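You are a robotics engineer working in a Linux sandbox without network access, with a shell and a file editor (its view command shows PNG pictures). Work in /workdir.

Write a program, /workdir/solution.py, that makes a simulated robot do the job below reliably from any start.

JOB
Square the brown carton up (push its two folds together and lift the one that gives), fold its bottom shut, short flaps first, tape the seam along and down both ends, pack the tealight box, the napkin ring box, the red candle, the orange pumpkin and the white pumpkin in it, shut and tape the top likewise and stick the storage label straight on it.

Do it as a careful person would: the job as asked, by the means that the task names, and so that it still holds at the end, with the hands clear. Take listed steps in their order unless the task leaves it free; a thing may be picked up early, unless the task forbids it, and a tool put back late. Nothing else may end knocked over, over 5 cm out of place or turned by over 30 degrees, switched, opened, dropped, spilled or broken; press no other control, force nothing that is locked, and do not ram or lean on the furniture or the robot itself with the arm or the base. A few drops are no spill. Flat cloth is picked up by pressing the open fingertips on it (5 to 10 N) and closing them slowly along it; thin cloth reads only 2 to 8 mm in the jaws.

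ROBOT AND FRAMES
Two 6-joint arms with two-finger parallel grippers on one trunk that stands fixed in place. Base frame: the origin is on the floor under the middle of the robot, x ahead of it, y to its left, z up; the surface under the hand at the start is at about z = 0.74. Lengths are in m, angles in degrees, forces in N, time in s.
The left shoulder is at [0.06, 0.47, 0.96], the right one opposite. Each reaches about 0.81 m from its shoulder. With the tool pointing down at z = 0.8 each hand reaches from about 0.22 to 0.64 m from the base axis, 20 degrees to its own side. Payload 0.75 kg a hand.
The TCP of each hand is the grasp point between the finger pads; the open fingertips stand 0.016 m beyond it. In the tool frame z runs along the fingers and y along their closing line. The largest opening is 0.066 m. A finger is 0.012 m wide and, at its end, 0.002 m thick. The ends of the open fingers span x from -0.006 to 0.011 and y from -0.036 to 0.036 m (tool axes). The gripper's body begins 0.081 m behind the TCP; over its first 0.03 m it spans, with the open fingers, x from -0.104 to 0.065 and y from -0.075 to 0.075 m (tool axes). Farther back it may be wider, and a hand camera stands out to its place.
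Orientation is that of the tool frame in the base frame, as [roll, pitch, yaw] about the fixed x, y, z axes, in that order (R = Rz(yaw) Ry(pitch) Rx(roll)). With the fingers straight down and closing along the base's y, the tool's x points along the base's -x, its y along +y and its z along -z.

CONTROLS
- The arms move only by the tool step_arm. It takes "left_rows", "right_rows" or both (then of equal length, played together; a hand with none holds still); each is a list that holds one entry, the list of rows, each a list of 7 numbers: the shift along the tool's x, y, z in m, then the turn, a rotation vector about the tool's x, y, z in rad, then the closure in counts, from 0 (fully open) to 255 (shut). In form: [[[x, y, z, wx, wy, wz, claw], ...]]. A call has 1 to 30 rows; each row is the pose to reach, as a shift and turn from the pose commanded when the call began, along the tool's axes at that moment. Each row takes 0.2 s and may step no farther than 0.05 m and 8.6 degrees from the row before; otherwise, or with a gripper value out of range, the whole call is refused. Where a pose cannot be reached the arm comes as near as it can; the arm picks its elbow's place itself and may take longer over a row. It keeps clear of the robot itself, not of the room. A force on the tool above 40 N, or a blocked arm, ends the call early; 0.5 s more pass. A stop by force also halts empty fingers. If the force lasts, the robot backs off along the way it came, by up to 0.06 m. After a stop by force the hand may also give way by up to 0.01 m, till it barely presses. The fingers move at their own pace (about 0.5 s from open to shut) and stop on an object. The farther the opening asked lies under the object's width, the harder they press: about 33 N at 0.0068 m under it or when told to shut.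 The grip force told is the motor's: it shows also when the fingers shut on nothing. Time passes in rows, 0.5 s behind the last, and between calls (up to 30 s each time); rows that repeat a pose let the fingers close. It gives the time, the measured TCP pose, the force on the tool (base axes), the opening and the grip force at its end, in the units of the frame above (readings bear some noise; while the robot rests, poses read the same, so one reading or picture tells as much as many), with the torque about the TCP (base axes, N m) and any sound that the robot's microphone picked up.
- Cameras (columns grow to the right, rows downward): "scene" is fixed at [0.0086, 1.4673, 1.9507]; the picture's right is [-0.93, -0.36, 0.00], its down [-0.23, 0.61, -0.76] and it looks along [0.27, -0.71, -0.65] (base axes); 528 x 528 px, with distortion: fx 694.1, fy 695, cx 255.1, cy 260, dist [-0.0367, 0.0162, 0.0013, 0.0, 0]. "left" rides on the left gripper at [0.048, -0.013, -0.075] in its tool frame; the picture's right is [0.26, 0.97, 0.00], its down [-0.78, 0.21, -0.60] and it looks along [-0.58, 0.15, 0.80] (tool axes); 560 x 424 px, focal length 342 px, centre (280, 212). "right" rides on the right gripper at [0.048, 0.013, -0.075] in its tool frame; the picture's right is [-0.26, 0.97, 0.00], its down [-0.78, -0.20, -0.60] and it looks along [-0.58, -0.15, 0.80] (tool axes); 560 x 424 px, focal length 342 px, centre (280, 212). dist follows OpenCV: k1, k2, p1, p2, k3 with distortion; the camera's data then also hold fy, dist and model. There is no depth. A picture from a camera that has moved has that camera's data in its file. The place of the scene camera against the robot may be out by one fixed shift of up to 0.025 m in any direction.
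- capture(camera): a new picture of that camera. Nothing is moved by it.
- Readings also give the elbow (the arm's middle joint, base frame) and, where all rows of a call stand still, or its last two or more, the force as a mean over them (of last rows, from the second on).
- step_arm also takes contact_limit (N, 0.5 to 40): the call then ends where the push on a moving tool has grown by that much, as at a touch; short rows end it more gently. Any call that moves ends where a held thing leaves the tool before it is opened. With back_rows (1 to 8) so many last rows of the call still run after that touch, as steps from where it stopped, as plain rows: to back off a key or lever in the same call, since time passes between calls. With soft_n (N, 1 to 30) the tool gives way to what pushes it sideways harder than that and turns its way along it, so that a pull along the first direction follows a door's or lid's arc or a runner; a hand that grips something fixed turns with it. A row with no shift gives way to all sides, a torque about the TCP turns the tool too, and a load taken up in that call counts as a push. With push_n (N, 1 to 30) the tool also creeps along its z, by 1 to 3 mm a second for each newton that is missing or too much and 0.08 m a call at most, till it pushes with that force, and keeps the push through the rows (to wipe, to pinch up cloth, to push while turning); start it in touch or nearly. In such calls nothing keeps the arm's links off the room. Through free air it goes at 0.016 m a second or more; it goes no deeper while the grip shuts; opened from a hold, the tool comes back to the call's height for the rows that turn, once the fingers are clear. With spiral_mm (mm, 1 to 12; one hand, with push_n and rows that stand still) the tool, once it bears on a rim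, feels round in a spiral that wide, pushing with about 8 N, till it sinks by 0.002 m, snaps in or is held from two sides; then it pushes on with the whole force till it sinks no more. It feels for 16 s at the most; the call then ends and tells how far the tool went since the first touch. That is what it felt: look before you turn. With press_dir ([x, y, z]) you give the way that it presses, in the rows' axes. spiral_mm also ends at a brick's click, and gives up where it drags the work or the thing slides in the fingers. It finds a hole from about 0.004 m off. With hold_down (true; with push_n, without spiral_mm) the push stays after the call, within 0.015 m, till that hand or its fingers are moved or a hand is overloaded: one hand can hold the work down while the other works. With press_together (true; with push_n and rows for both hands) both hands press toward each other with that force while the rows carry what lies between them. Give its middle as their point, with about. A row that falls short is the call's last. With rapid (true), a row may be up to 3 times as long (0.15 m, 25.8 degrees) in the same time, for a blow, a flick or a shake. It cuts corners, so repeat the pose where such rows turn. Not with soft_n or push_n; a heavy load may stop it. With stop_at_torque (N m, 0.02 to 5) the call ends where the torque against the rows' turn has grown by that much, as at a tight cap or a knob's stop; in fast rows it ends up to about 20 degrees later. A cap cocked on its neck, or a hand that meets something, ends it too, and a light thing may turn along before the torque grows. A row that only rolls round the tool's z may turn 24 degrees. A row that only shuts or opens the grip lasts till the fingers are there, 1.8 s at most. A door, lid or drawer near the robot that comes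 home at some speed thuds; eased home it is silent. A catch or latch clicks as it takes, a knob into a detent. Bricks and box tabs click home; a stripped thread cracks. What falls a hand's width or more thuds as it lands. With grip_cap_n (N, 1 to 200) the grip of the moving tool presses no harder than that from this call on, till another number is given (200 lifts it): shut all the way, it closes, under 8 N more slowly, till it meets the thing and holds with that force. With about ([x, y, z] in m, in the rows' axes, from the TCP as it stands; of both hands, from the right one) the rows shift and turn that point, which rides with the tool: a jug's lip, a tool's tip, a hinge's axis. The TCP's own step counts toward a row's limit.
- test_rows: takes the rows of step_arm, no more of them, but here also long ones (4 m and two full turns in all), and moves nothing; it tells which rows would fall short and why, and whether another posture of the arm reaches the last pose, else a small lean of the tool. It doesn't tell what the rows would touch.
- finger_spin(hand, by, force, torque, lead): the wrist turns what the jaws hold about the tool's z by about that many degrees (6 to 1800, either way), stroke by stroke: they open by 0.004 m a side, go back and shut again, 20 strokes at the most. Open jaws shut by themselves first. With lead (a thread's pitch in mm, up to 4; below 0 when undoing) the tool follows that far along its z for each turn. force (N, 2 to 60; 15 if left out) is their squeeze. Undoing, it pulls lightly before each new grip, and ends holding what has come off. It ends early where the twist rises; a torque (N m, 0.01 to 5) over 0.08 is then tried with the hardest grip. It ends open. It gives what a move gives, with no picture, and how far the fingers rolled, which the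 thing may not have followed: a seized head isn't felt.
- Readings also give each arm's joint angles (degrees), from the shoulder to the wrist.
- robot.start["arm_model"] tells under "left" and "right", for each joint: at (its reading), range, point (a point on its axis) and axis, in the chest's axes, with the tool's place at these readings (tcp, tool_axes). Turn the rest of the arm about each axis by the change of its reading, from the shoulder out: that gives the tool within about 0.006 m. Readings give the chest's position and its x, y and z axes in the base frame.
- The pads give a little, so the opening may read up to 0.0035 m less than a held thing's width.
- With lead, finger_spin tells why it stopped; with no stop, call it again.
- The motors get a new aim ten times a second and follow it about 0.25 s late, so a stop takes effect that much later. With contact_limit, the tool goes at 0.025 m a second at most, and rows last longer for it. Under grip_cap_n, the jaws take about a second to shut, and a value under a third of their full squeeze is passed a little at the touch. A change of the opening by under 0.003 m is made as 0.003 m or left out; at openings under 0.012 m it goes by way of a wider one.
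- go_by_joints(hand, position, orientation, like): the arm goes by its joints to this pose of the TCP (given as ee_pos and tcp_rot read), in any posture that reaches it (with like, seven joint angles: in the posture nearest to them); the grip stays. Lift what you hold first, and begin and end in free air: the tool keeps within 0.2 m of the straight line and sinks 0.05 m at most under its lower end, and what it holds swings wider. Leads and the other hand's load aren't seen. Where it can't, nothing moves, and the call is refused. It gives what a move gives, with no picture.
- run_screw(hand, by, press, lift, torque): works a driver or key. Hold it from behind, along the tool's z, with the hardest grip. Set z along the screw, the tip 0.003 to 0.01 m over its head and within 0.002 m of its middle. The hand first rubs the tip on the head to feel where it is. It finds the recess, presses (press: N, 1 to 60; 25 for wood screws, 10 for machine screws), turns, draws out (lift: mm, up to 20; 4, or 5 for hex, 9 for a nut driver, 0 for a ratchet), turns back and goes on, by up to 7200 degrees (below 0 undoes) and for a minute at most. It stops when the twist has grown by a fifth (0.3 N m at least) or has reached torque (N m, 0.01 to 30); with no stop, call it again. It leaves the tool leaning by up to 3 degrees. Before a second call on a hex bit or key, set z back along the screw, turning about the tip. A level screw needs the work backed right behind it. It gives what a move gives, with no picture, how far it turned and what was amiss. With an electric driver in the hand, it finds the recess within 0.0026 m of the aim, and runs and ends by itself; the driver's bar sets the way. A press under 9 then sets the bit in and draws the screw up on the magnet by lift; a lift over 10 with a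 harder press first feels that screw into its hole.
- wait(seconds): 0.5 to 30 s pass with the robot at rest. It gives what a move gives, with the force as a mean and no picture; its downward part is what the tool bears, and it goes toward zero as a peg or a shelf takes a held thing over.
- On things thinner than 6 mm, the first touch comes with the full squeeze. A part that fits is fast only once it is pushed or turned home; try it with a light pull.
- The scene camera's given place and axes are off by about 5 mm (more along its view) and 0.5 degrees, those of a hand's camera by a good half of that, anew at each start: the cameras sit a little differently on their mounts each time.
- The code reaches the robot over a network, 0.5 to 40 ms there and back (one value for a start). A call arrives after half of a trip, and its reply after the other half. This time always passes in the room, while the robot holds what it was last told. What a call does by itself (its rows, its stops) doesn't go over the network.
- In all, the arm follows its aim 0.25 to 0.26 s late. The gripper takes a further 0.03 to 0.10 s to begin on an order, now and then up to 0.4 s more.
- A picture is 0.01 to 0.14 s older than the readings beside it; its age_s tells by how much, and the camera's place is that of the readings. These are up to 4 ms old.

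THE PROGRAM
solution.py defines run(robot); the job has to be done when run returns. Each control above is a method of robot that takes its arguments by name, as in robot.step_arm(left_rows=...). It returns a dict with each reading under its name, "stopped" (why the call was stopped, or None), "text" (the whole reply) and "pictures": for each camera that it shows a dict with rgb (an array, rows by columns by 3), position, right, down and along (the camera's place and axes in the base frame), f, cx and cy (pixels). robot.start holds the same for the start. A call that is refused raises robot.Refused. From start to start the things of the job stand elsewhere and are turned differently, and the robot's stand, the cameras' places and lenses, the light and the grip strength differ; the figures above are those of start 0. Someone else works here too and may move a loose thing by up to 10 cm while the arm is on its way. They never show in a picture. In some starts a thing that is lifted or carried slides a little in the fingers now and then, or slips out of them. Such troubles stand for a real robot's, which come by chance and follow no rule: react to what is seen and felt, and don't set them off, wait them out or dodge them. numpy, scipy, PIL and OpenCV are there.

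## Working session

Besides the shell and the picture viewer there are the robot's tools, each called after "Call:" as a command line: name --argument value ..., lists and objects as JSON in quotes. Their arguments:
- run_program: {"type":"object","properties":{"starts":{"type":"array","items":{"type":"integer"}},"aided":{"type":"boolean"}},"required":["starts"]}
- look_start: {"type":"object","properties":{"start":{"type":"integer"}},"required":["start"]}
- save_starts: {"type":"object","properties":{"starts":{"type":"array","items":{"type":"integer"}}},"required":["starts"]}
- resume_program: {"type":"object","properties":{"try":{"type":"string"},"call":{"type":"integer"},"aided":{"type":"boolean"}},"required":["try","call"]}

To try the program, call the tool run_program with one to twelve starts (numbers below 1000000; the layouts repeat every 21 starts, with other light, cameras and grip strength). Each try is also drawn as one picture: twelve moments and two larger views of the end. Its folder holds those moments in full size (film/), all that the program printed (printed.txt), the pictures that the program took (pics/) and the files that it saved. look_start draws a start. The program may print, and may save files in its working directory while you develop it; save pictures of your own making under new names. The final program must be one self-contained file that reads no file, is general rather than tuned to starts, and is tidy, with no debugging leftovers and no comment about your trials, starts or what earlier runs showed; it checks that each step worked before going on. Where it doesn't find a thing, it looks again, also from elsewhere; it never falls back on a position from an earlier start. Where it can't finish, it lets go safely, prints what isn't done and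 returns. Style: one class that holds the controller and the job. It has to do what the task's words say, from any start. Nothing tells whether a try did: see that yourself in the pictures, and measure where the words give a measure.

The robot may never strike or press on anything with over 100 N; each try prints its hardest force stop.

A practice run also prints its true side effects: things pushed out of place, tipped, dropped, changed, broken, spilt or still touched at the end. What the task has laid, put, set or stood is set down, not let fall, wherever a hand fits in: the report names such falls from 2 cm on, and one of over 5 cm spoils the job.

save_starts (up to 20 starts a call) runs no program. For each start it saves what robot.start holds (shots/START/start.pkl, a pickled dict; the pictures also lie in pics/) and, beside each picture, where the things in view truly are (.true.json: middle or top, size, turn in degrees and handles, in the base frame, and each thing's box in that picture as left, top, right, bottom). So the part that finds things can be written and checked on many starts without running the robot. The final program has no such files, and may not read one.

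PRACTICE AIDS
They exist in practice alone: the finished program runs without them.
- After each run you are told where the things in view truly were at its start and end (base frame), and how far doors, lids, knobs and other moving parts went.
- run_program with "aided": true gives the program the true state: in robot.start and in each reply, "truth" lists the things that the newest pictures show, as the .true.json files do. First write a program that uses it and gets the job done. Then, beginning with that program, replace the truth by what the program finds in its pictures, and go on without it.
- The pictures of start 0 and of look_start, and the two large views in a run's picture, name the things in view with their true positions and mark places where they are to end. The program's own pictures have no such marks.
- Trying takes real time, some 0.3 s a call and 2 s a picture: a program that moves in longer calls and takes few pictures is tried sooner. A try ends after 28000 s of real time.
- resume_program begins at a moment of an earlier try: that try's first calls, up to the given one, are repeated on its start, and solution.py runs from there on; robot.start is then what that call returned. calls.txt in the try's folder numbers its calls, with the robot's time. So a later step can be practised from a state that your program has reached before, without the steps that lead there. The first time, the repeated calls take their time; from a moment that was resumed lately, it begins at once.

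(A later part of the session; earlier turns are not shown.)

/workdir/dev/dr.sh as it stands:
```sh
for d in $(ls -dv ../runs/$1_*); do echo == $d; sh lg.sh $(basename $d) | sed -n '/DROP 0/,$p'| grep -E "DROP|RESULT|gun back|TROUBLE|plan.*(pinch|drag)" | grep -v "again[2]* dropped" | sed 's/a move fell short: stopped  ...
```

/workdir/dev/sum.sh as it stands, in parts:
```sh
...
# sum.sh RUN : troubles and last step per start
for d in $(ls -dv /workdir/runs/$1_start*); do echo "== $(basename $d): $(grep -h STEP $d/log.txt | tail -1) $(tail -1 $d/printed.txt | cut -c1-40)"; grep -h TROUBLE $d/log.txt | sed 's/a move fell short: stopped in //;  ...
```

Call:
run_program --starts '[52,53,54,55,56,57,58,59,60,61]' --aided true

```text
start 52: the program ran to its end; ended at 1594 s after 914 calls; force stops 0; side effects: none; picture: runs/108_start52/film.png
truly, at the start (base frame, m): brown carton middle [0.403, 0.0, 0.742], turned -77.0 degrees; tealight box middle [0.553, 0.243, 0.758], turned -178.0 degrees; brown carton inside top [0.355, -0.011, 0.828], turned -77.0 degrees; napkin ring box middle [0.443, 0.307, 0.76], turned -58.0 degrees; red candle middle [0.569, 0.336, 0.761], turned 131.0 degrees; orange pumpkin middle [0.606, 0.121, 0.762], turned -97.0 degrees; white pumpkin middle [0.291, 0.288, 0.762], turned 126.0 degrees; storage label middle [0.71, -0.353, 0.815], turned -64.0 degrees; brown carton back bottom flap middle [0.345, -0.188, 0.752], turned to 0.0 degrees (shut 90.0, open 0.0); brown carton front bottom flap middle [0.307, -0.022, 0.742], turned to 0.0 degrees (shut 90.0, open 0.0); brown carton back wall middle [0.441, -0.166, 0.752], turned to 178.0 degrees (shut 90.0, open 0.0); brown carton left bottom flap middle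 [0.303, 0.013, 0.749], turned to 0.0 degrees (shut 90.0, open 0.0); brown carton left wall middle [0.395, 0.034, 0.749], turned to 2.0 degrees (shut 90.0, open 0.0); brown carton back top flap middle [0.537, -0.144, 0.752], turned to 0.0 degrees (shut 90.0, open 0.0); brown carton front top flap middle [0.5, 0.022, 0.742], turned to 0.0 degrees (shut 90.0, open 0.0); brown carton left top flap middle [0.488, 0.055, 0.749], turned to 0.0 degrees (shut 90.0, open 0.0)
truly, at the end (base frame, m): brown carton middle [0.437, -0.001, 0.797], turned -55.0 degrees; storage label middle [0.403, -0.027, 0.855], turned 35.0 degrees; red tape gun middle [0.417, -0.42, 0.769], turned 1.0 degrees; brown carton right top flap middle [0.412, -0.117, 0.849], turned to 90.0 degrees (shut 90.0, open 0.0); brown carton right wall middle [0.437, -0.152, 0.797], turned to 89.2 degrees (shut 90.0, open 0.0); brown carton back top flap middle [0.332, -0.078, 0.853], turned to 90.1 degrees (shut 90.0, open 0.0); brown carton back wall middle [0.296, -0.103, 0.797], turned to 90.8 degrees (shut 90.0, open 0.0)
truly, parts that move: brown carton back bottom flap turns from 90 (shut) to 0 (open) degrees: 0 at the start, 0 to 90.3 on the way, 90 at the end; brown carton front bottom flap turns from 90 (shut) to 0 (open) degrees: 0 at the start, 0 to 90.3 on the way, 90 at the end; brown carton back wall turns from 90 (shut) to 0 (open) degrees: 178 at the start, 45.1 to 178 on the way, 90.8 at the end; brown carton left bottom flap turns from 90 (shut) to 0 (open) degrees: 0 at the start, 0 to 133.5 on the way, 89.7 at the end; brown carton left wall turns from 90 (shut) to 0 (open) degrees: 2 at the start, 2 to 134.9 on the way, 89.2 at the end; brown carton back top flap turns from 90 (shut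) to 0 (open) degrees: 0 at the start, -2.4 to 90.3 on the way, 90.1 at the end; brown carton front top flap turns from 90 (shut) to 0 (open) degrees: 0 at the start, 0 to 90.3 on the way, 90.3 at the end; brown carton left top flap turns from 90 (shut) to 0 (open) degrees: 0 at the start, 0 to 124.4 on the way, 90 at the end
The carton is packed, taped and labelled.

start 53: the program ran to its end; ended at 1390 s after 837 calls; force stops 0; side effects: none; picture: runs/108_start53/film.png
truly, at the start (base frame, m): brown carton middle [0.408, 0.002, 0.742], turned -84.0 degrees; tealight box middle [0.656, 0.138, 0.758], turned 88.0 degrees; brown carton inside top [0.359, -0.003, 0.828], turned -84.0 degrees; napkin ring box middle [0.544, 0.237, 0.76], turned 60.0 degrees; red candle middle [0.441, 0.315, 0.761], turned -170.0 degrees; orange pumpkin middle [0.374, 0.185, 0.762], turned -168.0 degrees; white pumpkin middle [0.324, 0.282, 0.762], turned 1.0 degrees; storage label middle [0.658, -0.342, 0.815], turned -89.0 degrees; brown carton back bottom flap middle [0.328, -0.177, 0.752], turned to 0.0 degrees (shut 90.0, open 0.0); brown carton back wall middle [0.426, -0.167, 0.752], turned to 178.0 degrees (shut 90.0, open 0.0); brown carton right bottom flap middle [0.336, -0.212, 0.745], turned to -0.0 degrees (shut 90.0, open 0.0); brown carton front bottom flap middle [0.31, -0.008, 0.742], turned to 0.0 degrees (shut 90.0, open 0.0); brown carton left bottom flap middle [0.31, 0.027, 0.749], turned to 0.0 degrees (shut 90.0, open 0.0); brown carton right wall middle [0.43, -0.202, 0.745], turned to 2.0 degrees (shut 90.0, open 0.0); brown carton left wall middle [0.405, 0.037, 0.749], turned to 2.0 degrees (shut 90.0, open 0.0); brown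 carton back top flap middle [0.525, -0.156, 0.752], turned to 0.0 degrees (shut 90.0, open 0.0)
truly, at the end (base frame, m): brown carton middle [0.441, 0.018, 0.797], turned -53.0 degrees; storage label middle [0.407, -0.009, 0.855], turned 37.0 degrees; red tape gun middle [0.415, -0.38, 0.769], turned 18.0 degrees; brown carton right top flap middle [0.42, -0.099, 0.849], turned to 90.0 degrees (shut 90.0, open 0.0); brown carton right wall middle [0.446, -0.133, 0.797], turned to 88.3 degrees (shut 90.0, open 0.0); brown carton back top flap middle [0.34, -0.064, 0.853], turned to 90.2 degrees (shut 90.0, open 0.0); brown carton back wall middle [0.305, -0.09, 0.797], turned to 91.7 degrees (shut 90.0, open 0.0)
truly, parts that move: brown carton back bottom flap turns from 90 (shut) to 0 (open) degrees: 0 at the start, 0 to 90.3 on the way, 90 at the end; brown carton back wall turns from 90 (shut) to 0 (open) degrees: 178 at the start, 45 to 178 on the way, 91.7 at the end; brown carton right bottom flap turns from 90 (shut) to 0 (open) degrees: -0 at the start, -0 to 127.7 on the way, 89.7 at the end; brown carton front bottom flap turns from 90 (shut) to 0 (open) degrees: 0 at the start, 0 to 90.3 on the way, 90 at the end; brown carton left bottom flap turns from 90 (shut) to 0 (open) degrees: 0 at the start, 0 to 128.5 on the way, 89.7 at the end; brown carton right wall turns from 90 (shut) to 0 (open) degrees: 2 at the start, 2 to 135 on the way, 88.3 at the end; brown carton left wall turns from 90 (shut) to 0 (open) degrees: 2 at the start, 2 to 135 on the way, 88.3 at the end; brown carton back top flap turns from 90 (shut) to 0 (open) degrees: 0 at the start, -2.5 to 90.3 on the way, 90.2 at the end
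The carton is packed, taped and labelled.

start 54: the program ran to its end; ended at 1580 s after 901 calls; force stops 0; side effects: none; picture: runs/108_start54/film.png
truly, at the start (base frame, m): brown carton middle [0.382, -0.047, 0.742], turned -89.0 degrees; tealight box middle [0.538, 0.394, 0.758], turned -141.0 degrees; brown carton inside top [0.332, -0.048, 0.828], turned -89.0 degrees; napkin ring box middle [0.443, 0.178, 0.76], turned 45.0 degrees; red candle middle [0.516, 0.282, 0.761], turned -59.0 degrees; orange pumpkin middle [0.676, 0.152, 0.762], turned -144.0 degrees; white pumpkin middle [0.359, 0.427, 0.762], turned 52.0 degrees; storage label middle [0.692, -0.413, 0.815], turned -81.0 degrees; brown carton left wall middle [0.381, -0.012, 0.749], turned to 2.0 degrees (shut 90.0, open 0.0); brown carton left bottom flap middle [0.286, -0.014, 0.749], turned to 0.0 degrees (shut 90.0, open 0.0); brown carton front bottom flap middle [0.283, -0.049, 0.742], turned to 0.0 degrees (shut 90.0, open 0.0); brown carton back wall middle [0.386, -0.216, 0.752], turned to 178.0 degrees (shut 90.0, open 0.0); brown carton back bottom flap middle [0.287, -0.219, 0.752], turned to 0.0 degrees (shut 90.0, open 0.0); brown carton left top flap middle [0.476, -0.009, 0.749], turned to 0.0 degrees (shut 90.0, open 0.0); brown carton front top flap middle [0.481, -0.044, 0.742], turned to 0.0 degrees (shut 90.0, open 0.0); brown carton back top flap middle [0.485, -0.214, 0.752], turned to 0.0 degrees (shut 90.0, open 0.0)
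truly, at the end (base frame, m): brown carton middle [0.434, 0.015, 0.797], turned -52.0 degrees; storage label middle [0.332, -0.067, 0.855], turned 38.0 degrees; red tape gun middle [0.436, -0.503, 0.769], turned 3.0 degrees; brown carton right top flap middle [0.414, -0.104, 0.849], turned to 89.9 degrees (shut 90.0, open 0.0); brown carton right wall middle [0.441, -0.137, 0.797], turned to 87.7 degrees (shut 90.0, open 0.0); brown carton back top flap middle [0.335, -0.07, 0.853], turned to 90.2 degrees (shut 90.0, open 0.0); brown carton back wall middle [0.3, -0.096, 0.797], turned to 92.3 degrees (shut 90.0, open 0.0)
truly, parts that move: brown carton left wall turns from 90 (shut) to 0 (open) degrees: 2 at the start, 2 to 135 on the way, 87.7 at the end; brown carton left bottom flap turns from 90 (shut) to 0 (open) degrees: 0 at the start, 0 to 126.2 on the way, 89.7 at the end; brown carton front bottom flap turns from 90 (shut) to 0 (open) degrees: 0 at the start, 0 to 90.3 on the way, 90 at the end; brown carton back wall turns from 90 (shut) to 0 (open) degrees: 178 at the start, 45 to 178 on the way, 92.3 at the end; brown carton back bottom flap turns from 90 (shut) to 0 (open) degrees: 0 at the start, -0.2 to 90.3 on the way, 90 at the end; brown carton left top flap turns from 90 (shut) to 0 (open) degrees: 0 at the start, 0 to 128 on the way, 89.9 at the end; brown carton front top flap turns from 90 (shut) to 0 (open) degrees: 0 at the start, 0 to 90.3 on the way, 90.2 at the end; brown carton back top flap turns from 90 (shut) to 0 (open) degrees: 0 at the start, -2.4 to 90.3 on the way, 90.2 at the end
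The carton is packed, taped and labelled.

start 55: the program ran to its end; ended at 2637 s after 1563 calls; force stops 0; side effects: tape gun on the floor; picture: runs/108_start55/film.png
truly, at the start (base frame, m): brown carton middle [0.391, 0.14, 0.742], turned -94.0 degrees; tealight box middle [0.391, 0.502, 0.758], turned -53.0 degrees; brown carton inside top [0.342, 0.143, 0.828], turned -94.0 degrees; napkin ring box middle [0.628, 0.128, 0.76], turned 115.0 degrees; red candle middle [0.603, 0.229, 0.761], turned -4.0 degrees; orange pumpkin middle [0.509, 0.358, 0.762], turned 2.0 degrees; white pumpkin middle [0.293, 0.501, 0.762], turned -118.0 degrees; storage label middle [0.649, -0.373, 0.815], turned -125.0 degrees; brown carton back wall middle [0.379, -0.03, 0.752], turned to 178.0 degrees (shut 90.0, open 0.0); brown carton back bottom flap middle [0.281, -0.023, 0.752], turned to 0.0 degrees (shut 90.0, open 0.0); brown carton back top flap middle [0.478, -0.037, 0.752], turned to 0.0 degrees (shut 90.0, open 0.0); brown carton front bottom flap middle [0.293, 0.147, 0.742], turned to 0.0 degrees (shut 90.0, open 0.0); brown carton left wall middle [0.394, 0.175, 0.749], turned to 2.0 degrees (shut 90.0, open 0.0); brown carton left bottom flap middle [0.299, 0.181, 0.749], turned to 0.0 degrees (shut 90.0, open 0.0); brown carton front top flap middle [0.49, 0.133, 0.742], turned to 0.0 degrees (shut 90.0, open 0.0); brown carton left top flap middle [0.488, 0.168, 0.749], turned to 0.0 degrees (shut 90.0, open 0.0)
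truly, at the end (base frame, m): brown carton middle [0.513, 0.044, 0.797], turned -52.0 degrees; storage label middle [0.649, -0.373, 0.815], turned -125.0 degrees; brown carton left wall middle [0.37, 0.084, 0.797], turned to 88.9 degrees (shut 90.0, open 0.0); brown carton left top flap middle [0.397, 0.051, 0.849], turned to 90.0 degrees (shut 90.0, open 0.0); brown carton back top flap middle [0.412, -0.04, 0.853], turned to 90.2 degrees (shut 90.0, open 0.0); brown carton back wall middle [0.378, -0.066, 0.797], turned to 91.1 degrees (shut 90.0, open 0.0); label feeder middle [0.67, -0.388, 0.777], turned -125.0 degrees
truly, parts that move: brown carton back wall turns from 90 (shut) to 0 (open) degrees: 178 at the start, 45 to 178 on the way, 91.1 at the end; brown carton back bottom flap turns from 90 (shut) to 0 (open) degrees: 0 at the start, 0 to 90.3 on the way, 90 at the end; brown carton back top flap turns from 90 (shut) to 0 (open) degrees: 0 at the start, -2.5 to 90.3 on the way, 90.2 at the end; brown carton front bottom flap turns from 90 (shut) to 0 (open) degrees: 0 at the start, 0 to 90.3 on the way, 90 at the end; brown carton left wall turns from 90 (shut) to 0 (open) degrees: 2 at the start, 2 to 135 on the way, 88.9 at the end; brown carton left bottom flap turns from 90 (shut) to 0 (open) degrees: 0 at the start, 0 to 128.8 on the way, 89.7 at the end; brown carton front top flap turns from 90 (shut) to 0 (open) degrees: 0 at the start, 0 to 90.3 on the way, 90.3 at the end; brown carton left top flap turns from 90 (shut) to 0 (open) degrees: 0 at the start, 0 to 130.6 on the way, 90 at the end
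Not done: tape the top; lay the label on; press the label on; bring the hands clear; put the tape gun back.

start 56: the program ran to its end; ended at 1722 s after 995 calls; force stops 0; side effects: none; picture: runs/108_start56/film.png
truly, at the start (base frame, m): brown carton middle [0.402, 0.058, 0.742], turned -82.0 degrees; tealight box middle [0.469, 0.409, 0.758], turned -164.0 degrees; brown carton inside top [0.353, 0.052, 0.828], turned -82.0 degrees; napkin ring box middle [0.606, 0.21, 0.76], turned 94.0 degrees; red candle middle [0.72, 0.197, 0.761], turned 51.0 degrees; orange pumpkin middle [0.444, 0.285, 0.762], turned 29.0 degrees; white pumpkin middle [0.631, 0.329, 0.762], turned 18.0 degrees; storage label middle [0.667, -0.313, 0.815], turned -110.0 degrees; brown carton back bottom flap middle [0.326, -0.123, 0.752], turned to 0.0 degrees (shut 90.0, open 0.0); brown carton back wall middle [0.424, -0.11, 0.752], turned to 178.0 degrees (shut 90.0, open 0.0); brown carton front bottom flap middle [0.304, 0.045, 0.742], turned to 0.0 degrees (shut 90.0, open 0.0); brown carton left bottom flap middle [0.303, 0.081, 0.749], turned to 0.0 degrees (shut 90.0, open 0.0); brown carton left wall middle [0.397, 0.093, 0.749], turned to 2.0 degrees (shut 90.0, open 0.0); brown carton back top flap middle [0.522, -0.097, 0.752], turned to 0.0 degrees (shut 90.0, open 0.0); brown carton front top flap middle [0.5, 0.071, 0.742], turned to 0.0 degrees (shut 90.0, open 0.0); brown carton left top flap middle [0.491, 0.106, 0.749], turned to 0.0 degrees (shut 90.0, open 0.0)
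truly, at the end (base frame, m): brown carton middle [0.5, -0.077, 0.797], turned -65.0 degrees; storage label middle [0.383, -0.134, 0.855], turned 25.0 degrees; red tape gun middle [0.405, -0.387, 0.769], turned 10.0 degrees; brown carton right top flap middle [0.454, -0.188, 0.849], turned to 90.0 degrees (shut 90.0, open 0.0); brown carton right wall middle [0.473, -0.227, 0.797], turned to 87.7 degrees (shut 90.0, open 0.0); brown carton back top flap middle [0.384, -0.137, 0.853], turned to 90.2 degrees (shut 90.0, open 0.0); brown carton back wall middle [0.345, -0.155, 0.797], turned to 92.3 degrees (shut 90.0, open 0.0); brown carton front top flap middle [0.461, -0.095, 0.853], turned to 90.2 degrees (shut 90.0, open 0.0); brown carton left top flap middle [0.391, -0.044, 0.849], turned to 90.0 degrees (shut 90.0, open 0.0)
truly, parts that move: brown carton back bottom flap turns from 90 (shut) to 0 (open) degrees: 0 at the start, 0 to 90.3 on the way, 90 at the end; brown carton back wall turns from 90 (shut) to 0 (open) degrees: 178 at the start, 46.3 to 178 on the way, 92.3 at the end; brown carton front bottom flap turns from 90 (shut) to 0 (open) degrees: 0 at the start, 0 to 90.3 on the way, 90 at the end; brown carton left bottom flap turns from 90 (shut) to 0 (open) degrees: 0 at the start, 0 to 127.5 on the way, 89.7 at the end; brown carton left wall turns from 90 (shut) to 0 (open) degrees: 2 at the start, 2 to 133.7 on the way, 87.7 at the end; brown carton back top flap turns from 90 (shut) to 0 (open) degrees: 0 at the start, -2.5 to 90.3 on the way, 90.2 at the end; brown carton front top flap turns from 90 (shut) to 0 (open) degrees: 0 at the start, 0 to 90.3 on the way, 90.2 at the end; brown carton left top flap turns from 90 (shut) to 0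 (open) degrees: 0 at the start, 0 to 128.8 on the way, 90 at the end
The carton is packed, taped and labelled.

start 57: the program ran to its end; ended at 1689 s after 968 calls; force stops 0; side effects: none; picture: runs/108_start57/film.png
truly, at the start (base frame, m): brown carton middle [0.45, 0.085, 0.742], turned -90.0 degrees; tealight box middle [0.649, 0.204, 0.758], turned -11.0 degrees; brown carton inside top [0.4, 0.085, 0.828], turned -90.0 degrees; napkin ring box middle [0.511, 0.484, 0.76], turned -28.0 degrees; red candle middle [0.639, 0.375, 0.761], turned 73.0 degrees; orange pumpkin middle [0.489, 0.307, 0.762], turned -167.0 degrees; white pumpkin middle [0.638, 0.295, 0.762], turned 14.0 degrees; storage label middle [0.675, -0.34, 0.815], turned -90.0 degrees; brown carton back bottom flap middle [0.351, -0.085, 0.752], turned to 0.0 degrees (shut 90.0, open 0.0); brown carton front bottom flap middle [0.351, 0.085, 0.742], turned to 0.0 degrees (shut 90.0, open 0.0); brown carton back wall middle [0.45, -0.085, 0.752], turned to 178.0 degrees (shut 90.0, open 0.0); brown carton left bottom flap middle [0.355, 0.12, 0.749], turned to 0.0 degrees (shut 90.0, open 0.0); brown carton left wall middle [0.45, 0.12, 0.749], turned to 2.0 degrees (shut 90.0, open 0.0); brown carton back top flap middle [0.549, -0.085, 0.752], turned to 0.0 degrees (shut 90.0, open 0.0); brown carton front top flap middle [0.549, 0.085, 0.742], turned to 0.0 degrees (shut 90.0, open 0.0); brown carton left top flap middle [0.545, 0.12, 0.749], turned to 0.0 degrees (shut 90.0, open 0.0)
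truly, at the end (base frame, m): brown carton middle [0.442, 0.027, 0.797], turned -52.0 degrees; storage label middle [0.408, 0.002, 0.855], turned 38.0 degrees; red tape gun middle [0.428, -0.36, 0.769], turned 8.0 degrees; brown carton right top flap middle [0.422, -0.089, 0.849], turned to 90.0 degrees (shut 90.0, open 0.0); brown carton right wall middle [0.449, -0.123, 0.797], turned to 89.6 degrees (shut 90.0, open 0.0); brown carton back top flap middle [0.34, -0.055, 0.853], turned to 90.1 degrees (shut 90.0, open 0.0); brown carton back wall middle [0.306, -0.081, 0.797], turned to 90.4 degrees (shut 90.0, open 0.0); brown carton left top flap middle [0.326, 0.035, 0.849], turned to 90.0 degrees (shut 90.0, open 0.0); brown carton left wall middle [0.299, 0.069, 0.797], turned to 89.6 degrees (shut 90.0, open 0.0)
truly, parts that move: brown carton back bottom flap turns from 90 (shut) to 0 (open) degrees: 0 at the start, 0 to 90.3 on the way, 90 at the end; brown carton front bottom flap turns from 90 (shut) to 0 (open) degrees: 0 at the start, 0 to 90.3 on the way, 90 at the end; brown carton back wall turns from 90 (shut) to 0 (open) degrees: 178 at the start, 45 to 178 on the way, 90.4 at the end; brown carton left bottom flap turns from 90 (shut) to 0 (open) degrees: 0 at the start, 0 to 129.1 on the way, 89.7 at the end; brown carton left wall turns from 90 (shut) to 0 (open) degrees: 2 at the start, 2 to 135 on the way, 89.6 at the end; brown carton back top flap turns from 90 (shut) to 0 (open) degrees: 0 at the start, -2.5 to 90.3 on the way, 90.1 at the end; brown carton front top flap turns from 90 (shut) to 0 (open) degrees: 0 at the start, 0 to 90.3 on the way, 90.3 at the end; brown carton left top flap turns from 90 (shut) to 0 (open) degrees: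 0 at the start, 0 to 131.1 on the way, 90 at the end
The carton is packed, taped and labelled.

start 58: the program ran to its end; ended at 1615 s after 936 calls; force stops 0; side effects: none; picture: runs/108_start58/film.png
truly, at the start (base frame, m): brown carton middle [0.334, 0.22, 0.742], turned -90.0 degrees; tealight box middle [0.561, -0.016, 0.758], turned -138.0 degrees; brown carton inside top [0.285, 0.22, 0.828], turned -90.0 degrees; napkin ring box middle [0.564, 0.511, 0.76], turned 162.0 degrees; red candle middle [0.63, 0.305, 0.761], turned 127.0 degrees; orange pumpkin middle [0.373, 0.469, 0.762], turned -108.0 degrees; white pumpkin middle [0.544, 0.411, 0.762], turned 179.0 degrees; storage label middle [0.665, -0.176, 0.815], turned -82.0 degrees; brown carton back wall middle [0.335, 0.05, 0.752], turned to 178.0 degrees (shut 90.0, open 0.0); brown carton back bottom flap middle [0.236, 0.05, 0.752], turned to 0.0 degrees (shut 90.0, open 0.0); brown carton right bottom flap middle [0.24, 0.014, 0.745], turned to -0.0 degrees (shut 90.0, open 0.0); brown carton back top flap middle [0.434, 0.051, 0.752], turned to 0.0 degrees (shut 90.0, open 0.0); red tape gun middle [0.407, -0.166, 0.769], turned 2.0 degrees; brown carton front bottom flap middle [0.236, 0.219, 0.742], turned to 0.0 degrees (shut 90.0, open 0.0); brown carton left wall middle [0.334, 0.255, 0.749], turned to 2.0 degrees (shut 90.0, open 0.0); brown carton left bottom flap middle [0.239, 0.255, 0.749], turned to 0.0 degrees (shut 90.0, open 0.0)
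truly, at the end (base frame, m): brown carton middle [0.432, 0.109, 0.797], turned -55.0 degrees; storage label middle [0.326, 0.033, 0.855], turned 36.0 degrees; brown carton left top flap middle [0.318, 0.123, 0.849], turned to 90.0 degrees (shut 90.0, open 0.0); brown carton left wall middle [0.292, 0.157, 0.797], turned to 88.3 degrees (shut 90.0, open 0.0); brown carton front top flap middle [0.396, 0.085, 0.853], turned to 90.2 degrees (shut 90.0, open 0.0); red tape gun middle [0.415, -0.169, 0.769], turned 11.0 degrees; brown carton back top flap middle [0.328, 0.031, 0.853], turned to 90.2 degrees (shut 90.0, open 0.0)
truly, parts that move: brown carton back wall turns from 90 (shut) to 0 (open) degrees: 178 at the start, 45.6 to 178 on the way, 91.7 at the end; brown carton back bottom flap turns from 90 (shut) to 0 (open) degrees: 0 at the start, -0.2 to 90.3 on the way, 90.2 at the end; brown carton right bottom flap turns from 90 (shut) to 0 (open) degrees: -0 at the start, -0 to 130.5 on the way, 89.7 at the end; brown carton back top flap turns from 90 (shut) to 0 (open) degrees: 0 at the start, -2.5 to 90.3 on the way, 90.2 at the end; brown carton front bottom flap turns from 90 (shut) to 0 (open) degrees: 0 at the start, 0 to 90.3 on the way, 90 at the end; brown carton left wall turns from 90 (shut) to 0 (open) degrees: 2 at the start, 2 to 134.4 on the way, 88.3 at the end; brown carton left bottom flap turns from 90 (shut) to 0 (open) degrees: 0 at the start, 0 to 133 on the way, 89.7 at the end; brown carton left top flap turns from 90 (shut) to 0 (open) degrees: 0 at the start, 0 to 132.5 on the way, 90 at the end
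The carton is packed, taped and labelled.

start 59: the program ran to its end; ended at 2708 s after 1562 calls; force stops 0; side effects: none; picture: runs/108_start59/film.png
truly, at the start (base frame, m): brown carton middle [0.414, 0.062, 0.742], turned -96.0 degrees; tealight box middle [0.466, 0.255, 0.758], turned 103.0 degrees; brown carton inside top [0.365, 0.068, 0.828], turned -96.0 degrees; napkin ring box middle [0.37, 0.392, 0.76], turned -96.0 degrees; red candle middle [0.509, 0.5, 0.761], turned 37.0 degrees; orange pumpkin middle [0.675, 0.176, 0.762], turned -17.0 degrees; white pumpkin middle [0.611, 0.39, 0.762], turned -118.0 degrees; storage label middle [0.668, -0.324, 0.815], turned -88.0 degrees; brown carton back bottom flap middle [0.297, -0.096, 0.752], turned to 0.0 degrees (shut 90.0, open 0.0); brown carton back wall middle [0.395, -0.107, 0.752], turned to 178.0 degrees (shut 90.0, open 0.0); brown carton front bottom flap middle [0.316, 0.073, 0.742], turned to 0.0 degrees (shut 90.0, open 0.0); brown carton left bottom flap middle [0.324, 0.108, 0.749], turned to 0.0 degrees (shut 90.0, open 0.0); brown carton left wall middle [0.418, 0.097, 0.749], turned to 2.0 degrees (shut 90.0, open 0.0); brown carton back top flap middle [0.493, -0.118, 0.752], turned to 0.0 degrees (shut 90.0, open 0.0); brown carton front top flap middle [0.512, 0.051, 0.742], turned to 0.0 degrees (shut 90.0, open 0.0); brown carton left top flap middle [0.512, 0.086, 0.749], turned to 0.0 degrees (shut 90.0, open 0.0)
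truly, at the end (base frame, m): brown carton middle [0.5, -0.086, 0.797], turned -65.0 degrees; storage label middle [0.461, -0.107, 0.855], turned 25.0 degrees; red tape gun middle [0.413, -0.39, 0.769], turned -6.0 degrees; brown carton right top flap middle [0.455, -0.198, 0.849], turned to 90.0 degrees (shut 90.0, open 0.0); brown carton back top flap middle [0.385, -0.147, 0.853], turned to 90.2 degrees (shut 90.0, open 0.0); brown carton right wall middle [0.475, -0.236, 0.797], turned to 87.7 degrees (shut 90.0, open 0.0); brown carton back wall middle [0.346, -0.166, 0.797], turned to 92.3 degrees (shut 90.0, open 0.0); brown carton front top flap middle [0.461, -0.104, 0.853], turned to 90.3 degrees (shut 90.0, open 0.0); brown carton left top flap middle [0.391, -0.054, 0.849], turned to 90.0 degrees (shut 90.0, open 0.0)
truly, parts that move: brown carton back bottom flap turns from 90 (shut) to 0 (open) degrees: 0 at the start, -3.6 to 90.3 on the way, 90 at the end; brown carton back wall turns from 90 (shut) to 0 (open) degrees: 178 at the start, 46.5 to 178 on the way, 92.3 at the end; brown carton front bottom flap turns from 90 (shut) to 0 (open) degrees: 0 at the start, -3 to 90.3 on the way, 90 at the end; brown carton left bottom flap turns from 90 (shut) to 0 (open) degrees: 0 at the start, 0 to 125.5 on the way, 89.7 at the end; brown carton left wall turns from 90 (shut) to 0 (open) degrees: 2 at the start, 2 to 133.5 on the way, 87.7 at the end; brown carton back top flap turns from 90 (shut) to 0 (open) degrees: 0 at the start, -2.5 to 90.3 on the way, 90.2 at the end; brown carton front top flap turns from 90 (shut) to 0 (open) degrees: 0 at the start, 0 to 90.3 on the way, 90.3 at the end; brown carton left top flap turns from 90 (shut) to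 0 (open) degrees: 0 at the start, 0 to 129.9 on the way, 90 at the end
The carton is packed, taped and labelled.

start 60: the program ran to its end; ended at 1474 s after 848 calls; force stops 0; side effects: none; picture: runs/108_start60/film.png
truly, at the start (base frame, m): brown carton middle [0.398, -0.046, 0.742], turned -104.0 degrees; tealight box middle [0.357, 0.177, 0.758], turned 37.0 degrees; brown carton inside top [0.35, -0.035, 0.828], turned -104.0 degrees; napkin ring box middle [0.453, 0.341, 0.76], turned -84.0 degrees; red candle middle [0.476, 0.24, 0.761], turned -172.0 degrees; orange pumpkin middle [0.558, 0.248, 0.762], turned -95.0 degrees; white pumpkin middle [0.376, 0.355, 0.762], turned -83.0 degrees; storage label middle [0.667, -0.372, 0.815], turned -96.0 degrees; brown carton left wall middle [0.407, -0.012, 0.749], turned to 2.0 degrees (shut 90.0, open 0.0); brown carton left bottom flap middle [0.314, 0.01, 0.749], turned to 0.0 degrees (shut 90.0, open 0.0); brown carton front bottom flap middle [0.302, -0.023, 0.742], turned to 0.0 degrees (shut 90.0, open 0.0); brown carton back wall middle [0.358, -0.212, 0.752], turned to 178.0 degrees (shut 90.0, open 0.0); brown carton back bottom flap middle [0.262, -0.188, 0.752], turned to 0.0 degrees (shut 90.0, open 0.0); brown carton left top flap middle [0.499, -0.035, 0.749], turned to 0.0 degrees (shut 90.0, open 0.0); brown carton front top flap middle [0.494, -0.07, 0.742], turned to 0.0 degrees (shut 90.0, open 0.0); brown carton right wall middle [0.35, -0.246, 0.745], turned to 2.0 degrees (shut 90.0, open 0.0)
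truly, at the end (base frame, m): brown carton middle [0.435, 0.008, 0.797], turned -54.0 degrees; storage label middle [0.399, -0.015, 0.855], turned 36.0 degrees; red tape gun middle [0.447, -0.498, 0.769], turned -13.0 degrees; brown carton right top flap middle [0.412, -0.107, 0.849], turned to 90.0 degrees (shut 90.0, open 0.0); brown carton right wall middle [0.437, -0.142, 0.797], turned to 89.2 degrees (shut 90.0, open 0.0); brown carton back top flap middle [0.331, -0.07, 0.853], turned to 90.2 degrees (shut 90.0, open 0.0); brown carton back wall middle [0.296, -0.096, 0.797], turned to 90.8 degrees (shut 90.0, open 0.0)
truly, parts that move: brown carton left wall turns from 90 (shut) to 0 (open) degrees: 2 at the start, 2 to 135 on the way, 89.2 at the end; brown carton left bottom flap turns from 90 (shut) to 0 (open) degrees: 0 at the start, 0 to 128.5 on the way, 89.7 at the end; brown carton front bottom flap turns from 90 (shut) to 0 (open) degrees: 0 at the start, 0 to 90.3 on the way, 90 at the end; brown carton back wall turns from 90 (shut) to 0 (open) degrees: 178 at the start, 45 to 178 on the way, 90.8 at the end; brown carton back bottom flap turns from 90 (shut) to 0 (open) degrees: 0 at the start, -0.2 to 90.3 on the way, 90.2 at the end; brown carton left top flap turns from 90 (shut) to 0 (open) degrees: 0 at the start, -0.1 to 129 on the way, 90 at the end; brown carton front top flap turns from 90 (shut) to 0 (open) degrees: 0 at the start, -0.1 to 90.3 on the way, 90.3 at the end; brown carton right wall turns from 90 (shut) to 0 (open) degrees: 2 at the start, 2 to 135 on the way, 89.2 at the end
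The carton is packed, taped and labelled.

start 61: the program ran to its end; ended at 1448 s after 835 calls; force stops 0; side effects: none; picture: runs/108_start61/film.png
truly, at the start (base frame, m): brown carton middle [0.424, 0.069, 0.742], turned -87.0 degrees; tealight box middle [0.639, 0.381, 0.758], turned 123.0 degrees; brown carton inside top [0.374, 0.066, 0.828], turned -87.0 degrees; napkin ring box middle [0.512, 0.346, 0.76], turned 27.0 degrees; red candle middle [0.371, 0.532, 0.761], turned 119.0 degrees; orange pumpkin middle [0.372, 0.278, 0.762], turned 177.0 degrees; white pumpkin middle [0.349, 0.398, 0.762], turned -99.0 degrees; storage label middle [0.674, -0.357, 0.815], turned -110.0 degrees; brown carton front bottom flap middle [0.325, 0.064, 0.742], turned to 0.0 degrees (shut 90.0, open 0.0); brown carton back bottom flap middle [0.334, -0.106, 0.752], turned to 0.0 degrees (shut 90.0, open 0.0); brown carton left bottom flap middle [0.327, 0.099, 0.749], turned to 0.0 degrees (shut 90.0, open 0.0); brown carton back wall middle [0.433, -0.101, 0.752], turned to 178.0 degrees (shut 90.0, open 0.0); brown carton left wall middle [0.422, 0.104, 0.749], turned to 2.0 degrees (shut 90.0, open 0.0); brown carton front top flap middle [0.523, 0.074, 0.742], turned to 0.0 degrees (shut 90.0, open 0.0); brown carton left top flap middle [0.517, 0.109, 0.749], turned to 0.0 degrees (shut 90.0, open 0.0); brown carton back top flap middle [0.532, -0.096, 0.752], turned to 0.0 degrees (shut 90.0, open 0.0)
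truly, at the end (base frame, m): brown carton middle [0.477, -0.041, 0.797], turned -59.0 degrees; storage label middle [0.439, -0.064, 0.855], turned 31.0 degrees; red tape gun middle [0.434, -0.319, 0.769], turned 11.0 degrees; brown carton right top flap middle [0.443, -0.155, 0.849], turned to 90.0 degrees (shut 90.0, open 0.0); brown carton right wall middle [0.466, -0.192, 0.797], turned to 88.5 degrees (shut 90.0, open 0.0); brown carton back top flap middle [0.367, -0.111, 0.853], turned to 90.2 degrees (shut 90.0, open 0.0); brown carton back wall middle [0.33, -0.133, 0.797], turned to 91.5 degrees (shut 90.0, open 0.0); brown carton front top flap middle [0.44, -0.063, 0.853], turned to 90.3 degrees (shut 90.0, open 0.0)
truly, parts that move: brown carton front bottom flap turns from 90 (shut) to 0 (open) degrees: 0 at the start, 0 to 90.3 on the way, 90.2 at the end; brown carton back bottom flap turns from 90 (shut) to 0 (open) degrees: 0 at the start, 0 to 90.3 on the way, 90.2 at the end; brown carton left bottom flap turns from 90 (shut) to 0 (open) degrees: 0 at the start, -0.2 to 133.6 on the way, 89.7 at the end; brown carton back wall turns from 90 (shut) to 0 (open) degrees: 178 at the start, 45 to 178 on the way, 91.5 at the end; brown carton left wall turns from 90 (shut) to 0 (open) degrees: 2 at the start, 2 to 135 on the way, 88.5 at the end; brown carton front top flap turns from 90 (shut) to 0 (open) degrees: 0 at the start, -0.5 to 90.3 on the way, 90.3 at the end; brown carton left top flap turns from 90 (shut) to 0 (open) degrees: 0 at the start, -0.1 to 130.8 on the way, 90 at the end; brown carton back top flap turns from 90 (shut) to 0 (open) degrees: 0 at the start, -2.5 to 90.3 on the way, 90.2 at the end
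The carton is packed, taped and labelled.
```

```bash
cd /workdir/dev; for s in 52 53 54 55 56 57 58 59 60 61; do echo "== $s grip $(grep -m1 'grasp tape' ../runs/108_start$s/log.txt | awk '{print $NF}') fetches $(grep -c 'grasp tape' ../runs/108_start$s/log.txt)"; grep TROUBLE ../runs/108_start$s/log.txt | sed 's/; the commanded pose[^@]*//; s/a move fell short: stopped in//' | cut -c1-210 | head -9; done
```

```text
== 52 grip 33.0 fetches 3
[635 1106s] TROUBLE 1 seal2  row 3 (right hand): the arm was blocked@ seal:2530 tape_seam:2069 stamp:2161 press:670 play:585
== 53 grip 30.0 fetches 2
== 54 grip 33.1 fetches 2
[820 1430s] TROUBLE 1 lay_label the carton is not where it was @ lay_label:2485 ready_to_dab:2457 check_carton:1366
[849 1490s] TROUBLE 2 lay_label the carton is not where it was @ lay_label:2485 ready_to_dab:2457 check_carton:1366
== 55 grip 19.8 fetches 8
[633 1077s] TROUBLE 1 seal2  row 22 (right hand): the held thing left the tool@ seal:2530 tape_seam:2027 ready_gun:2011 fetch_gun:1820 move:634 play:585
[816 1395s] TROUBLE 2 seal2 the tape does not cover the seam and both ends @ seal:2533 check_tape:2122
[963 1643s] TROUBLE 3 seal2 the tape does not cover the seam and both ends @ seal:2533 check_tape:2122
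[1108 1893s] TROUBLE 4 seal2 the tape does not cover the seam and both ends @ seal:2533 check_tape:2122
[1256 2144s] TROUBLE 5 seal2 the tape does not cover the seam and both ends @ seal:2533 check_tape:2122
[1400 2390s] TROUBLE 6 seal2 the tape does not cover the seam and both ends @ seal:2533 check_tape:2122
[1520 2576s] TROUBLE 7 seal2  row 1 (right hand): the held thing left the tool@ seal:2530 tape_seam:2089 draw_in_gun:2151 swing:645 play:585
[1553 2623s] TROUBLE 8 seal2 the tape does not cover the seam and both ends @ seal:2533 check_tape:2122
== 56 grip 23.1 fetches 3
[794 1370s] TROUBLE 1 seal2 the tape does not cover the seam and both ends @ seal:2533 check_tape:2122
== 57 grip 33.1 fetches 3
[729 1249s] TROUBLE 1 seal2  row 21 (right hand): the arm was blocked@ seal:2530 tape_seam:2089 draw_in_gun:2147 swing:645 play:585
[783 1368s] TROUBLE 2 seal2 the tape does not cover the seam and both ends @ seal:2533 check_tape:2122
== 58 grip 33.3 fetches 2
[502 884s] TROUBLE 1 pack_red  row 4 (left hand): the held thing left the tool@ pack:2365 move:634 play:585
[878 1527s] TROUBLE 2 lay_label the carton is not where it was @ lay_label:2485 ready_to_dab:2457 check_carton:1366
== 59 grip 20.9 fetches 7
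[778 1333s] TROUBLE 1 seal2 the tape does not cover the seam and both ends @ seal:2533 check_tape:2122
[923 1589s] TROUBLE 2 seal2 the tape does not cover the seam and both ends @ seal:2533 check_tape:2122
[1072 1843s] TROUBLE 3 seal2 the tape does not cover the seam and both ends @ seal:2533 check_tape:2122
[1217 2098s] TROUBLE 4 seal2 the tape does not cover the seam and both ends @ seal:2533 check_tape:2122
[1363 2351s] TROUBLE 5 seal2 the tape does not cover the seam and both ends @ seal:2533 check_tape:2122
== 60 grip 22.2 fetches 2
[418 728s] TROUBLE 1 pack_napkin  row 4 (left hand): the held thing left the tool@ pack:2365 move:634 play:585
== 61 grip 23.9 fetches 2
[413 714s] TROUBLE 1 pack_tealight  row 4 (left hand): the held thing left the tool@ pack:2365 move:634 play:585
```

```bash
cd /workdir/dev; cat > tq.py <<'EOF'
"""max tape shade per check: tq.py RUN_startK..."""
import sys,re,numpy as np
for r in sys.argv[1:]:
    rows={}
    for l in open(f'/workdir/runs/{r}/log.txt'):
        m=re.match(r'\[(\d+) \d+s\] tape (.*)',l)
        if m: rows.setdefault(int(m[1]),[]).append([0 if x=='.' else int(x) for x in m[2].split()])
    ns=sorted(rows)
    for n in ns:
        if any(0<m-n<15 for m in ns): continue
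        a=np.max(rows[n],0); print(r,n,a[:3],a[3:-3].min(),a[3:-3].argmin(),a[-3:])
EOF
python3 tq.py 108_start5{2,3,4,5,6,7,8,9} 108_start6{0,1}; awk '/STEP seal2/{f=1} f' ../runs/108_start59/log.txt | grep -v '] tape ' | head -75 | cut -c1-150
```

```text
108_start52 336 [39 40 43] 69 0 [83 81 84]
108_start52 849 [38 39 38] 68 0 [79 79 69]
108_start53 347 [43 35 44] 65 0 [75 76 70]
108_start53 773 [30 24 28] 66 4 [75 77 70]
108_start54 343 [40 38 54] 65 1 [84 77 77]
108_start54 783 [39 50 39] 64 0 [78 78 78]
108_start55 338 [48 45 46] 64 0 [79 75 72]
108_start55 816 [51 46 47] 67 0 [ 2  5 70]
108_start55 963 [46 45 43] 66 1 [ 3  5 71]
108_start55 1108 [49 44 45] 66 2 [ 1  6 69]
108_start55 1256 [46 41 45] 66 0 [ 2  4 68]
108_start55 1400 [48 42 46] 66 1 [ 1  5 71]
108_start55 1553 [45 46 43] 66 0 [ 1  5 70]
108_start56 383 [44 45 44] 69 0 [71 71 72]
108_start56 794 [39 36 43] 65 0 [72 71 11]
108_start56 931 [38 44 47] 67 1 [78 72 62]
108_start57 342 [50 57 54] 60 11 [78 71 72]
108_start57 783 [45 50 44] 64 1 [76 71 74]
108_start57 907 [43 40 50] 57 0 [71 70 61]
108_start58 375 [43 36 35] 66 0 [77 72 73]
108_start58 824 [41 45 49] 67 2 [81 71 61]
108_start59 350 [47 50 51] 64 1 [76 71 69]
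108_start59 778 [40 40 47] 61 0 [4 8 8]
108_start59 923 [43 44 53] 62 0 [71  8  9]
108_start59 1072 [35 37 38] 62 0 [74  9  7]
108_start59 1217 [39 40 45] 63 2 [74 10  7]
108_start59 1363 [37 41 46] 63 0 [69  8  7]
108_start59 1496 [39 36 40] 63 0 [69 70 61]
108_start60 325 [43 38 35] 71 1 [78 82 80]
108_start60 768 [45 42 39] 70 1 [81 82 79]
108_start61 347 [45 38 33] 56 11 [74 71 71]
108_start61 773 [31 38 42] 63 0 [72 67 61]
[612 1058s] STEP seal2
[612 1058s] work place 0.425 -0.125 23.0 0.0162 t
[612 1058s] gain taping 0.0535
[612 1058s] plan left slide ['left', 25] 50
[613 1063s] plan right slide ['right', 10] 50
[617 1066s] check ('left', 'right') q0.46 [-2. -1. -1.]
[619 1070s] bear btf=88.5 ftf=88.2 ltf=89.7 rtf=89.7 rw=87.8 C(444 15 797 y-53 t90) |l e1,-1,0 F-1.5,2.8,14 w65.8 |r e1,1,0 F-0.6,-0.2,2 w65.5
[621 1073s] bear btf=90.3 ftf=90.1 ltf=90.0 rtf=90.0 rw=87.8 C(444 15 797 y-53 t90) |l e1,0,-2 F-1.4,2.7,13 w65.8 |r e0,-1,-4 F0.6,0.8,9 w65.5
[622 1074s] slide btf=90.3 ftf=90.1 ltf=90.0 rtf=90.0 rw=87.8 C(444 15 797 y-53 t90) |l e1,0,-2 F-2.0,3.7,11 w65.8 |r e0,-1,-4 F-1.1,2.3,9 w65.5
[623 1078s] slide btf=90.3 ftf=90.3 ltf=90.0 rtf=90.0 rw=87.8 C(501 -87 797 y-65 t90) |l e-4,-1,-2 F-0.1,-0.8,-1 w65.5 |r e1,-7,-4 F-1.0,1.3,3 w66.0
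[624 1078s] slide btf=88.5 ftf=87.5 ltf=89.7 rtf=89.7 rw=87.8 C(501 -87 797 y-65 t90) |l e-3,-2,1 F-1.8,2.0,2 w65.5 |r e1,-5,-1 F0.1,-0.5,-2 w65.5
[625 1081s] slide btf=53.3 ftf=53.3 ltf=88.9 rtf=88.9 rw=87.8 C(501 -87 797 y-65 t90) |l e1,0,0 F0.3,-0.6,-2 w65.8 |r e2,0,0 F1.6,1.1,-5 w65.5
[631 1087s] carton q0.63 err [ 0.  4. -1.] y0.4 skew 1.9 [55. 88. 53. 88.]
[631 1087s]  btf=53.3 ftf=53.3 ltf=88.9 rtf=88.9 rw=87.8 C(501 -87 797 y-65 t90)
[634 1090s] see tape gun m1.64 q0.75 [-5.  2.  2.] y1
[634 1090s] plan right take [60, 0, 7] 18
[637 1097s] see tape gun m0.00 q0.56 [-5.  3.  2.] y1
[643 1105s] grasp tape gun 0.023 20.5
[643 1105s] plan right lift [68, 0, 7] 50
[644 1111s]  [ -41 -377  119] true [ -42 -370  114] sw [ 1 -1] w22.1 F8 q2 -1.9 snap
[652 1133s] gun fit q0.45 [-3.  1. -1.] [ 0.7  0.6 -0.7]
[652 1133s]  [ 39 -82 258] true [ 40 -82 259] sw [0 0] w21.8 F7 q2 -0.5 snap
[658 1142s] carton q0.61 err [ 0.  3. -1.] y0.0 skew 2.2 [54. 88. 55. 88.]
[658 1142s]  btf=53.3 ftf=53.3 ltf=88.9 lw=87.8 rtf=88.9 C(501 -87 797 y-65 t90)
[658 1142s] plan right up [76] 46
[658 1142s] plan right roll [75, 0, 15] 23
[660 1158s] plan left straddle [45, 40] 50
[665 1163s] check ('left',) q0.57 [ 0. -3. -2.]
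[669 1169s] hold btf=90.3 ftf=90.3 ltf=90.0 lw=87.8 rtf=90.0 C(500 -87 797 y-65 t90) |l e2,0,-1 F-4.5,7.1,17 w65.8 |r e0,1,-2 F3.9,2.3,-1 w21.8
[674 1174s] 2.0 [  -1 -132    9] true [   3 -136    8] sw [1 1] w21.8 F10 q2 -2.1 
[675 1175s] 2.5 [   0 -132   10] true [   3 -136    9] sw [1 1] w21.8 F9 q2 -2.1 
[676 1176s] 3.0 [   0 -132   10] true [   3 -135    9] sw [1 1] w21.8 F11 q2 -2.0 rip
[679 1179s] 2.0 [  -1 -133   29] true [   4 -136   26] sw [2 1] w21.8 F3 q2 -0.8 rip
[682 1182s] 2.0 [  -1 -133   54] true [   2 -136   50] sw [1 1] w21.8 F10 q2 -2.1 
[683 1184s] 2.5 [  -1 -133   53] true [   2 -136   49] sw [1 2] w21.8 F10 q2 -2.0 
[684 1185s] 3.0 [  -1 -133   54] true [   2 -136   51] sw [1 1] w21.8 F8 q2 -1.9 rip
[688 1194s] set [  0 -99  69] true [   3 -104   70] sw [1 1] w21.8 F5 q2 -0.3 
[704 1209s] rips [-100.  -87.  -70.  -52.  -28.  -10.]
[705 1210s] plan left bear [0.06, 0.05, 45, 60] 12
[710 1217s] hold btf=90.3 ftf=90.3 ltf=90.0 lw=87.8 rtf=90.0 C(500 -86 797 y-65 t90) |l e1,-3,2 F1.5,-1.7,15 w29.8 |r e1,0,-2 F6.4,5.3,-4 w21.8
[730 1235s] 0.3 [  0 103  67] true [  3 103  70] sw [0 0] w21.8 F8 q2 0.1 
[731 1236s] 0.3 [  0 111  67] true [  3 111  70] sw [ 1 -1] w21.8 F8 q2 0.0 rip
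[731 1236s] rips [-10.   8.  26.  51.  68.  93. 111.]
[735 1246s] 2.0 [ -2 135  41] true [  4 136  38] sw [ 2 -1] w22.1 F3 q2 -1.2 
[736 1247s] 2.5 [ -2 134  41] true [  5 137  34] sw [ 2 -2] w22.1 F4 q2 -1.2 
[737 1248s] 3.0 [  2 127  41] true [  6 138  23] sw [ 2 -7] w23.0 F3 q2 -1.2 
[740 1251s] 2.0 [  5 124  17] true [ 11 137  -4] sw [ 3 -8] w23.0 F1 q2 -1.1 
[741 1252s] 2.5 [  4 124  16] true [ 10 137  -5] sw [ 3 -8] w23.0 F6 q2 -1.3 
[742 1254s] 3.0 [  4 124  16] true [ 10 137  -5] sw [ 3 -8] w23.0 F3 q2 -1.3 
[743 1255s] 3.5 [  4 123  16] true [ 11 137  -7] sw [ 4 -9] w23.3 F4 q2 -1.3 
[746 1259s] off btf=90.2 ftf=90.3 ltf=90.0 lw=87.7 rtf=90.0 C(500 -86 797 y-65 t90)
[748] !! step_arm None ['heard: snap']
[748 1270s] tuck 83.2637 56.8 21.6319 65 11.1566
[750 1278s]  [-295 -368  234] true [-285 -387  213] sw [ 3 -9] w23.3 F8 q2 -2.3 snap
[750 1278s] plan right lay [68, 0, 7] 50
[753 1297s]  [ -38 -376  -19] true [ -47 -372  -42] sw [ 2 -7] w23.0 F3 q2 -0.2 snap
[760 1309s] see tape gun m1.66 q0.75 [-6.  3.  1.] y-0
[760 1309s] gun back 0.0023 0.6628 [0. 0. 1.]
[766 1319s] carton q0.48 err [-2.  2. -1.] y0.3 skew 2.1 [87. 90. 88. 90.]
[766 1319s]  btf=90.2 ftf=90.3 ltf=90.0 rtf=90.0 rw=87.7 C(500 -86 797 y-65 t90)
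[778 1333s] TROUBLE 1 seal2 the tape does not cover the seam and both ends @ seal:2533 check_tape:2122
[780 1334s] MARK trouble1
[791 1357s] carton q0.48 err [-2.  2. -1.] y0.6 skew 2.0 [87. 90. 88. 90.]
[791 1357s]  btf=90.2 ftf=90.3 ltf=90.0 rtf=90.0 rw=87.7 C(500 -86 797 y-65 t90)
[791 1357s] work place 0.425 -0.125 23.0 0.0162 t
[791 1357s] gain taping 0.0038
[794 1360s] see tape gun m1.60 q0.73 [-8.  3.  3.] y-0
[794 1360s] plan right take [60, 0, 7] 19
[796 1366s] see tape gun m0.00 q0.60 [-9. -1.  3.] y0
[800 1373s] grasp tape gun 0.0228 20.9
[800 1373s] plan right lift [68, 0, 7] 50
[801 1379s]  [ -43 -376  122] true [ -42 -370  120] sw [0 0] w21.8 F8 q2 -1.4 snap
[809 1401s] gun fit q0.50 [-3.  1. -3.] [-0.1  0.  -0. ]
[809 1401s]  [ 39 -83 261] true [ 39 -83 261] sw [-1  0] w21.8 F7 q2 -2.0 snap
[815 1409s] carton q0.48 err [-2.  2. -1.] y0.5 skew 1.9 [87. 90. 88. 90.]
```

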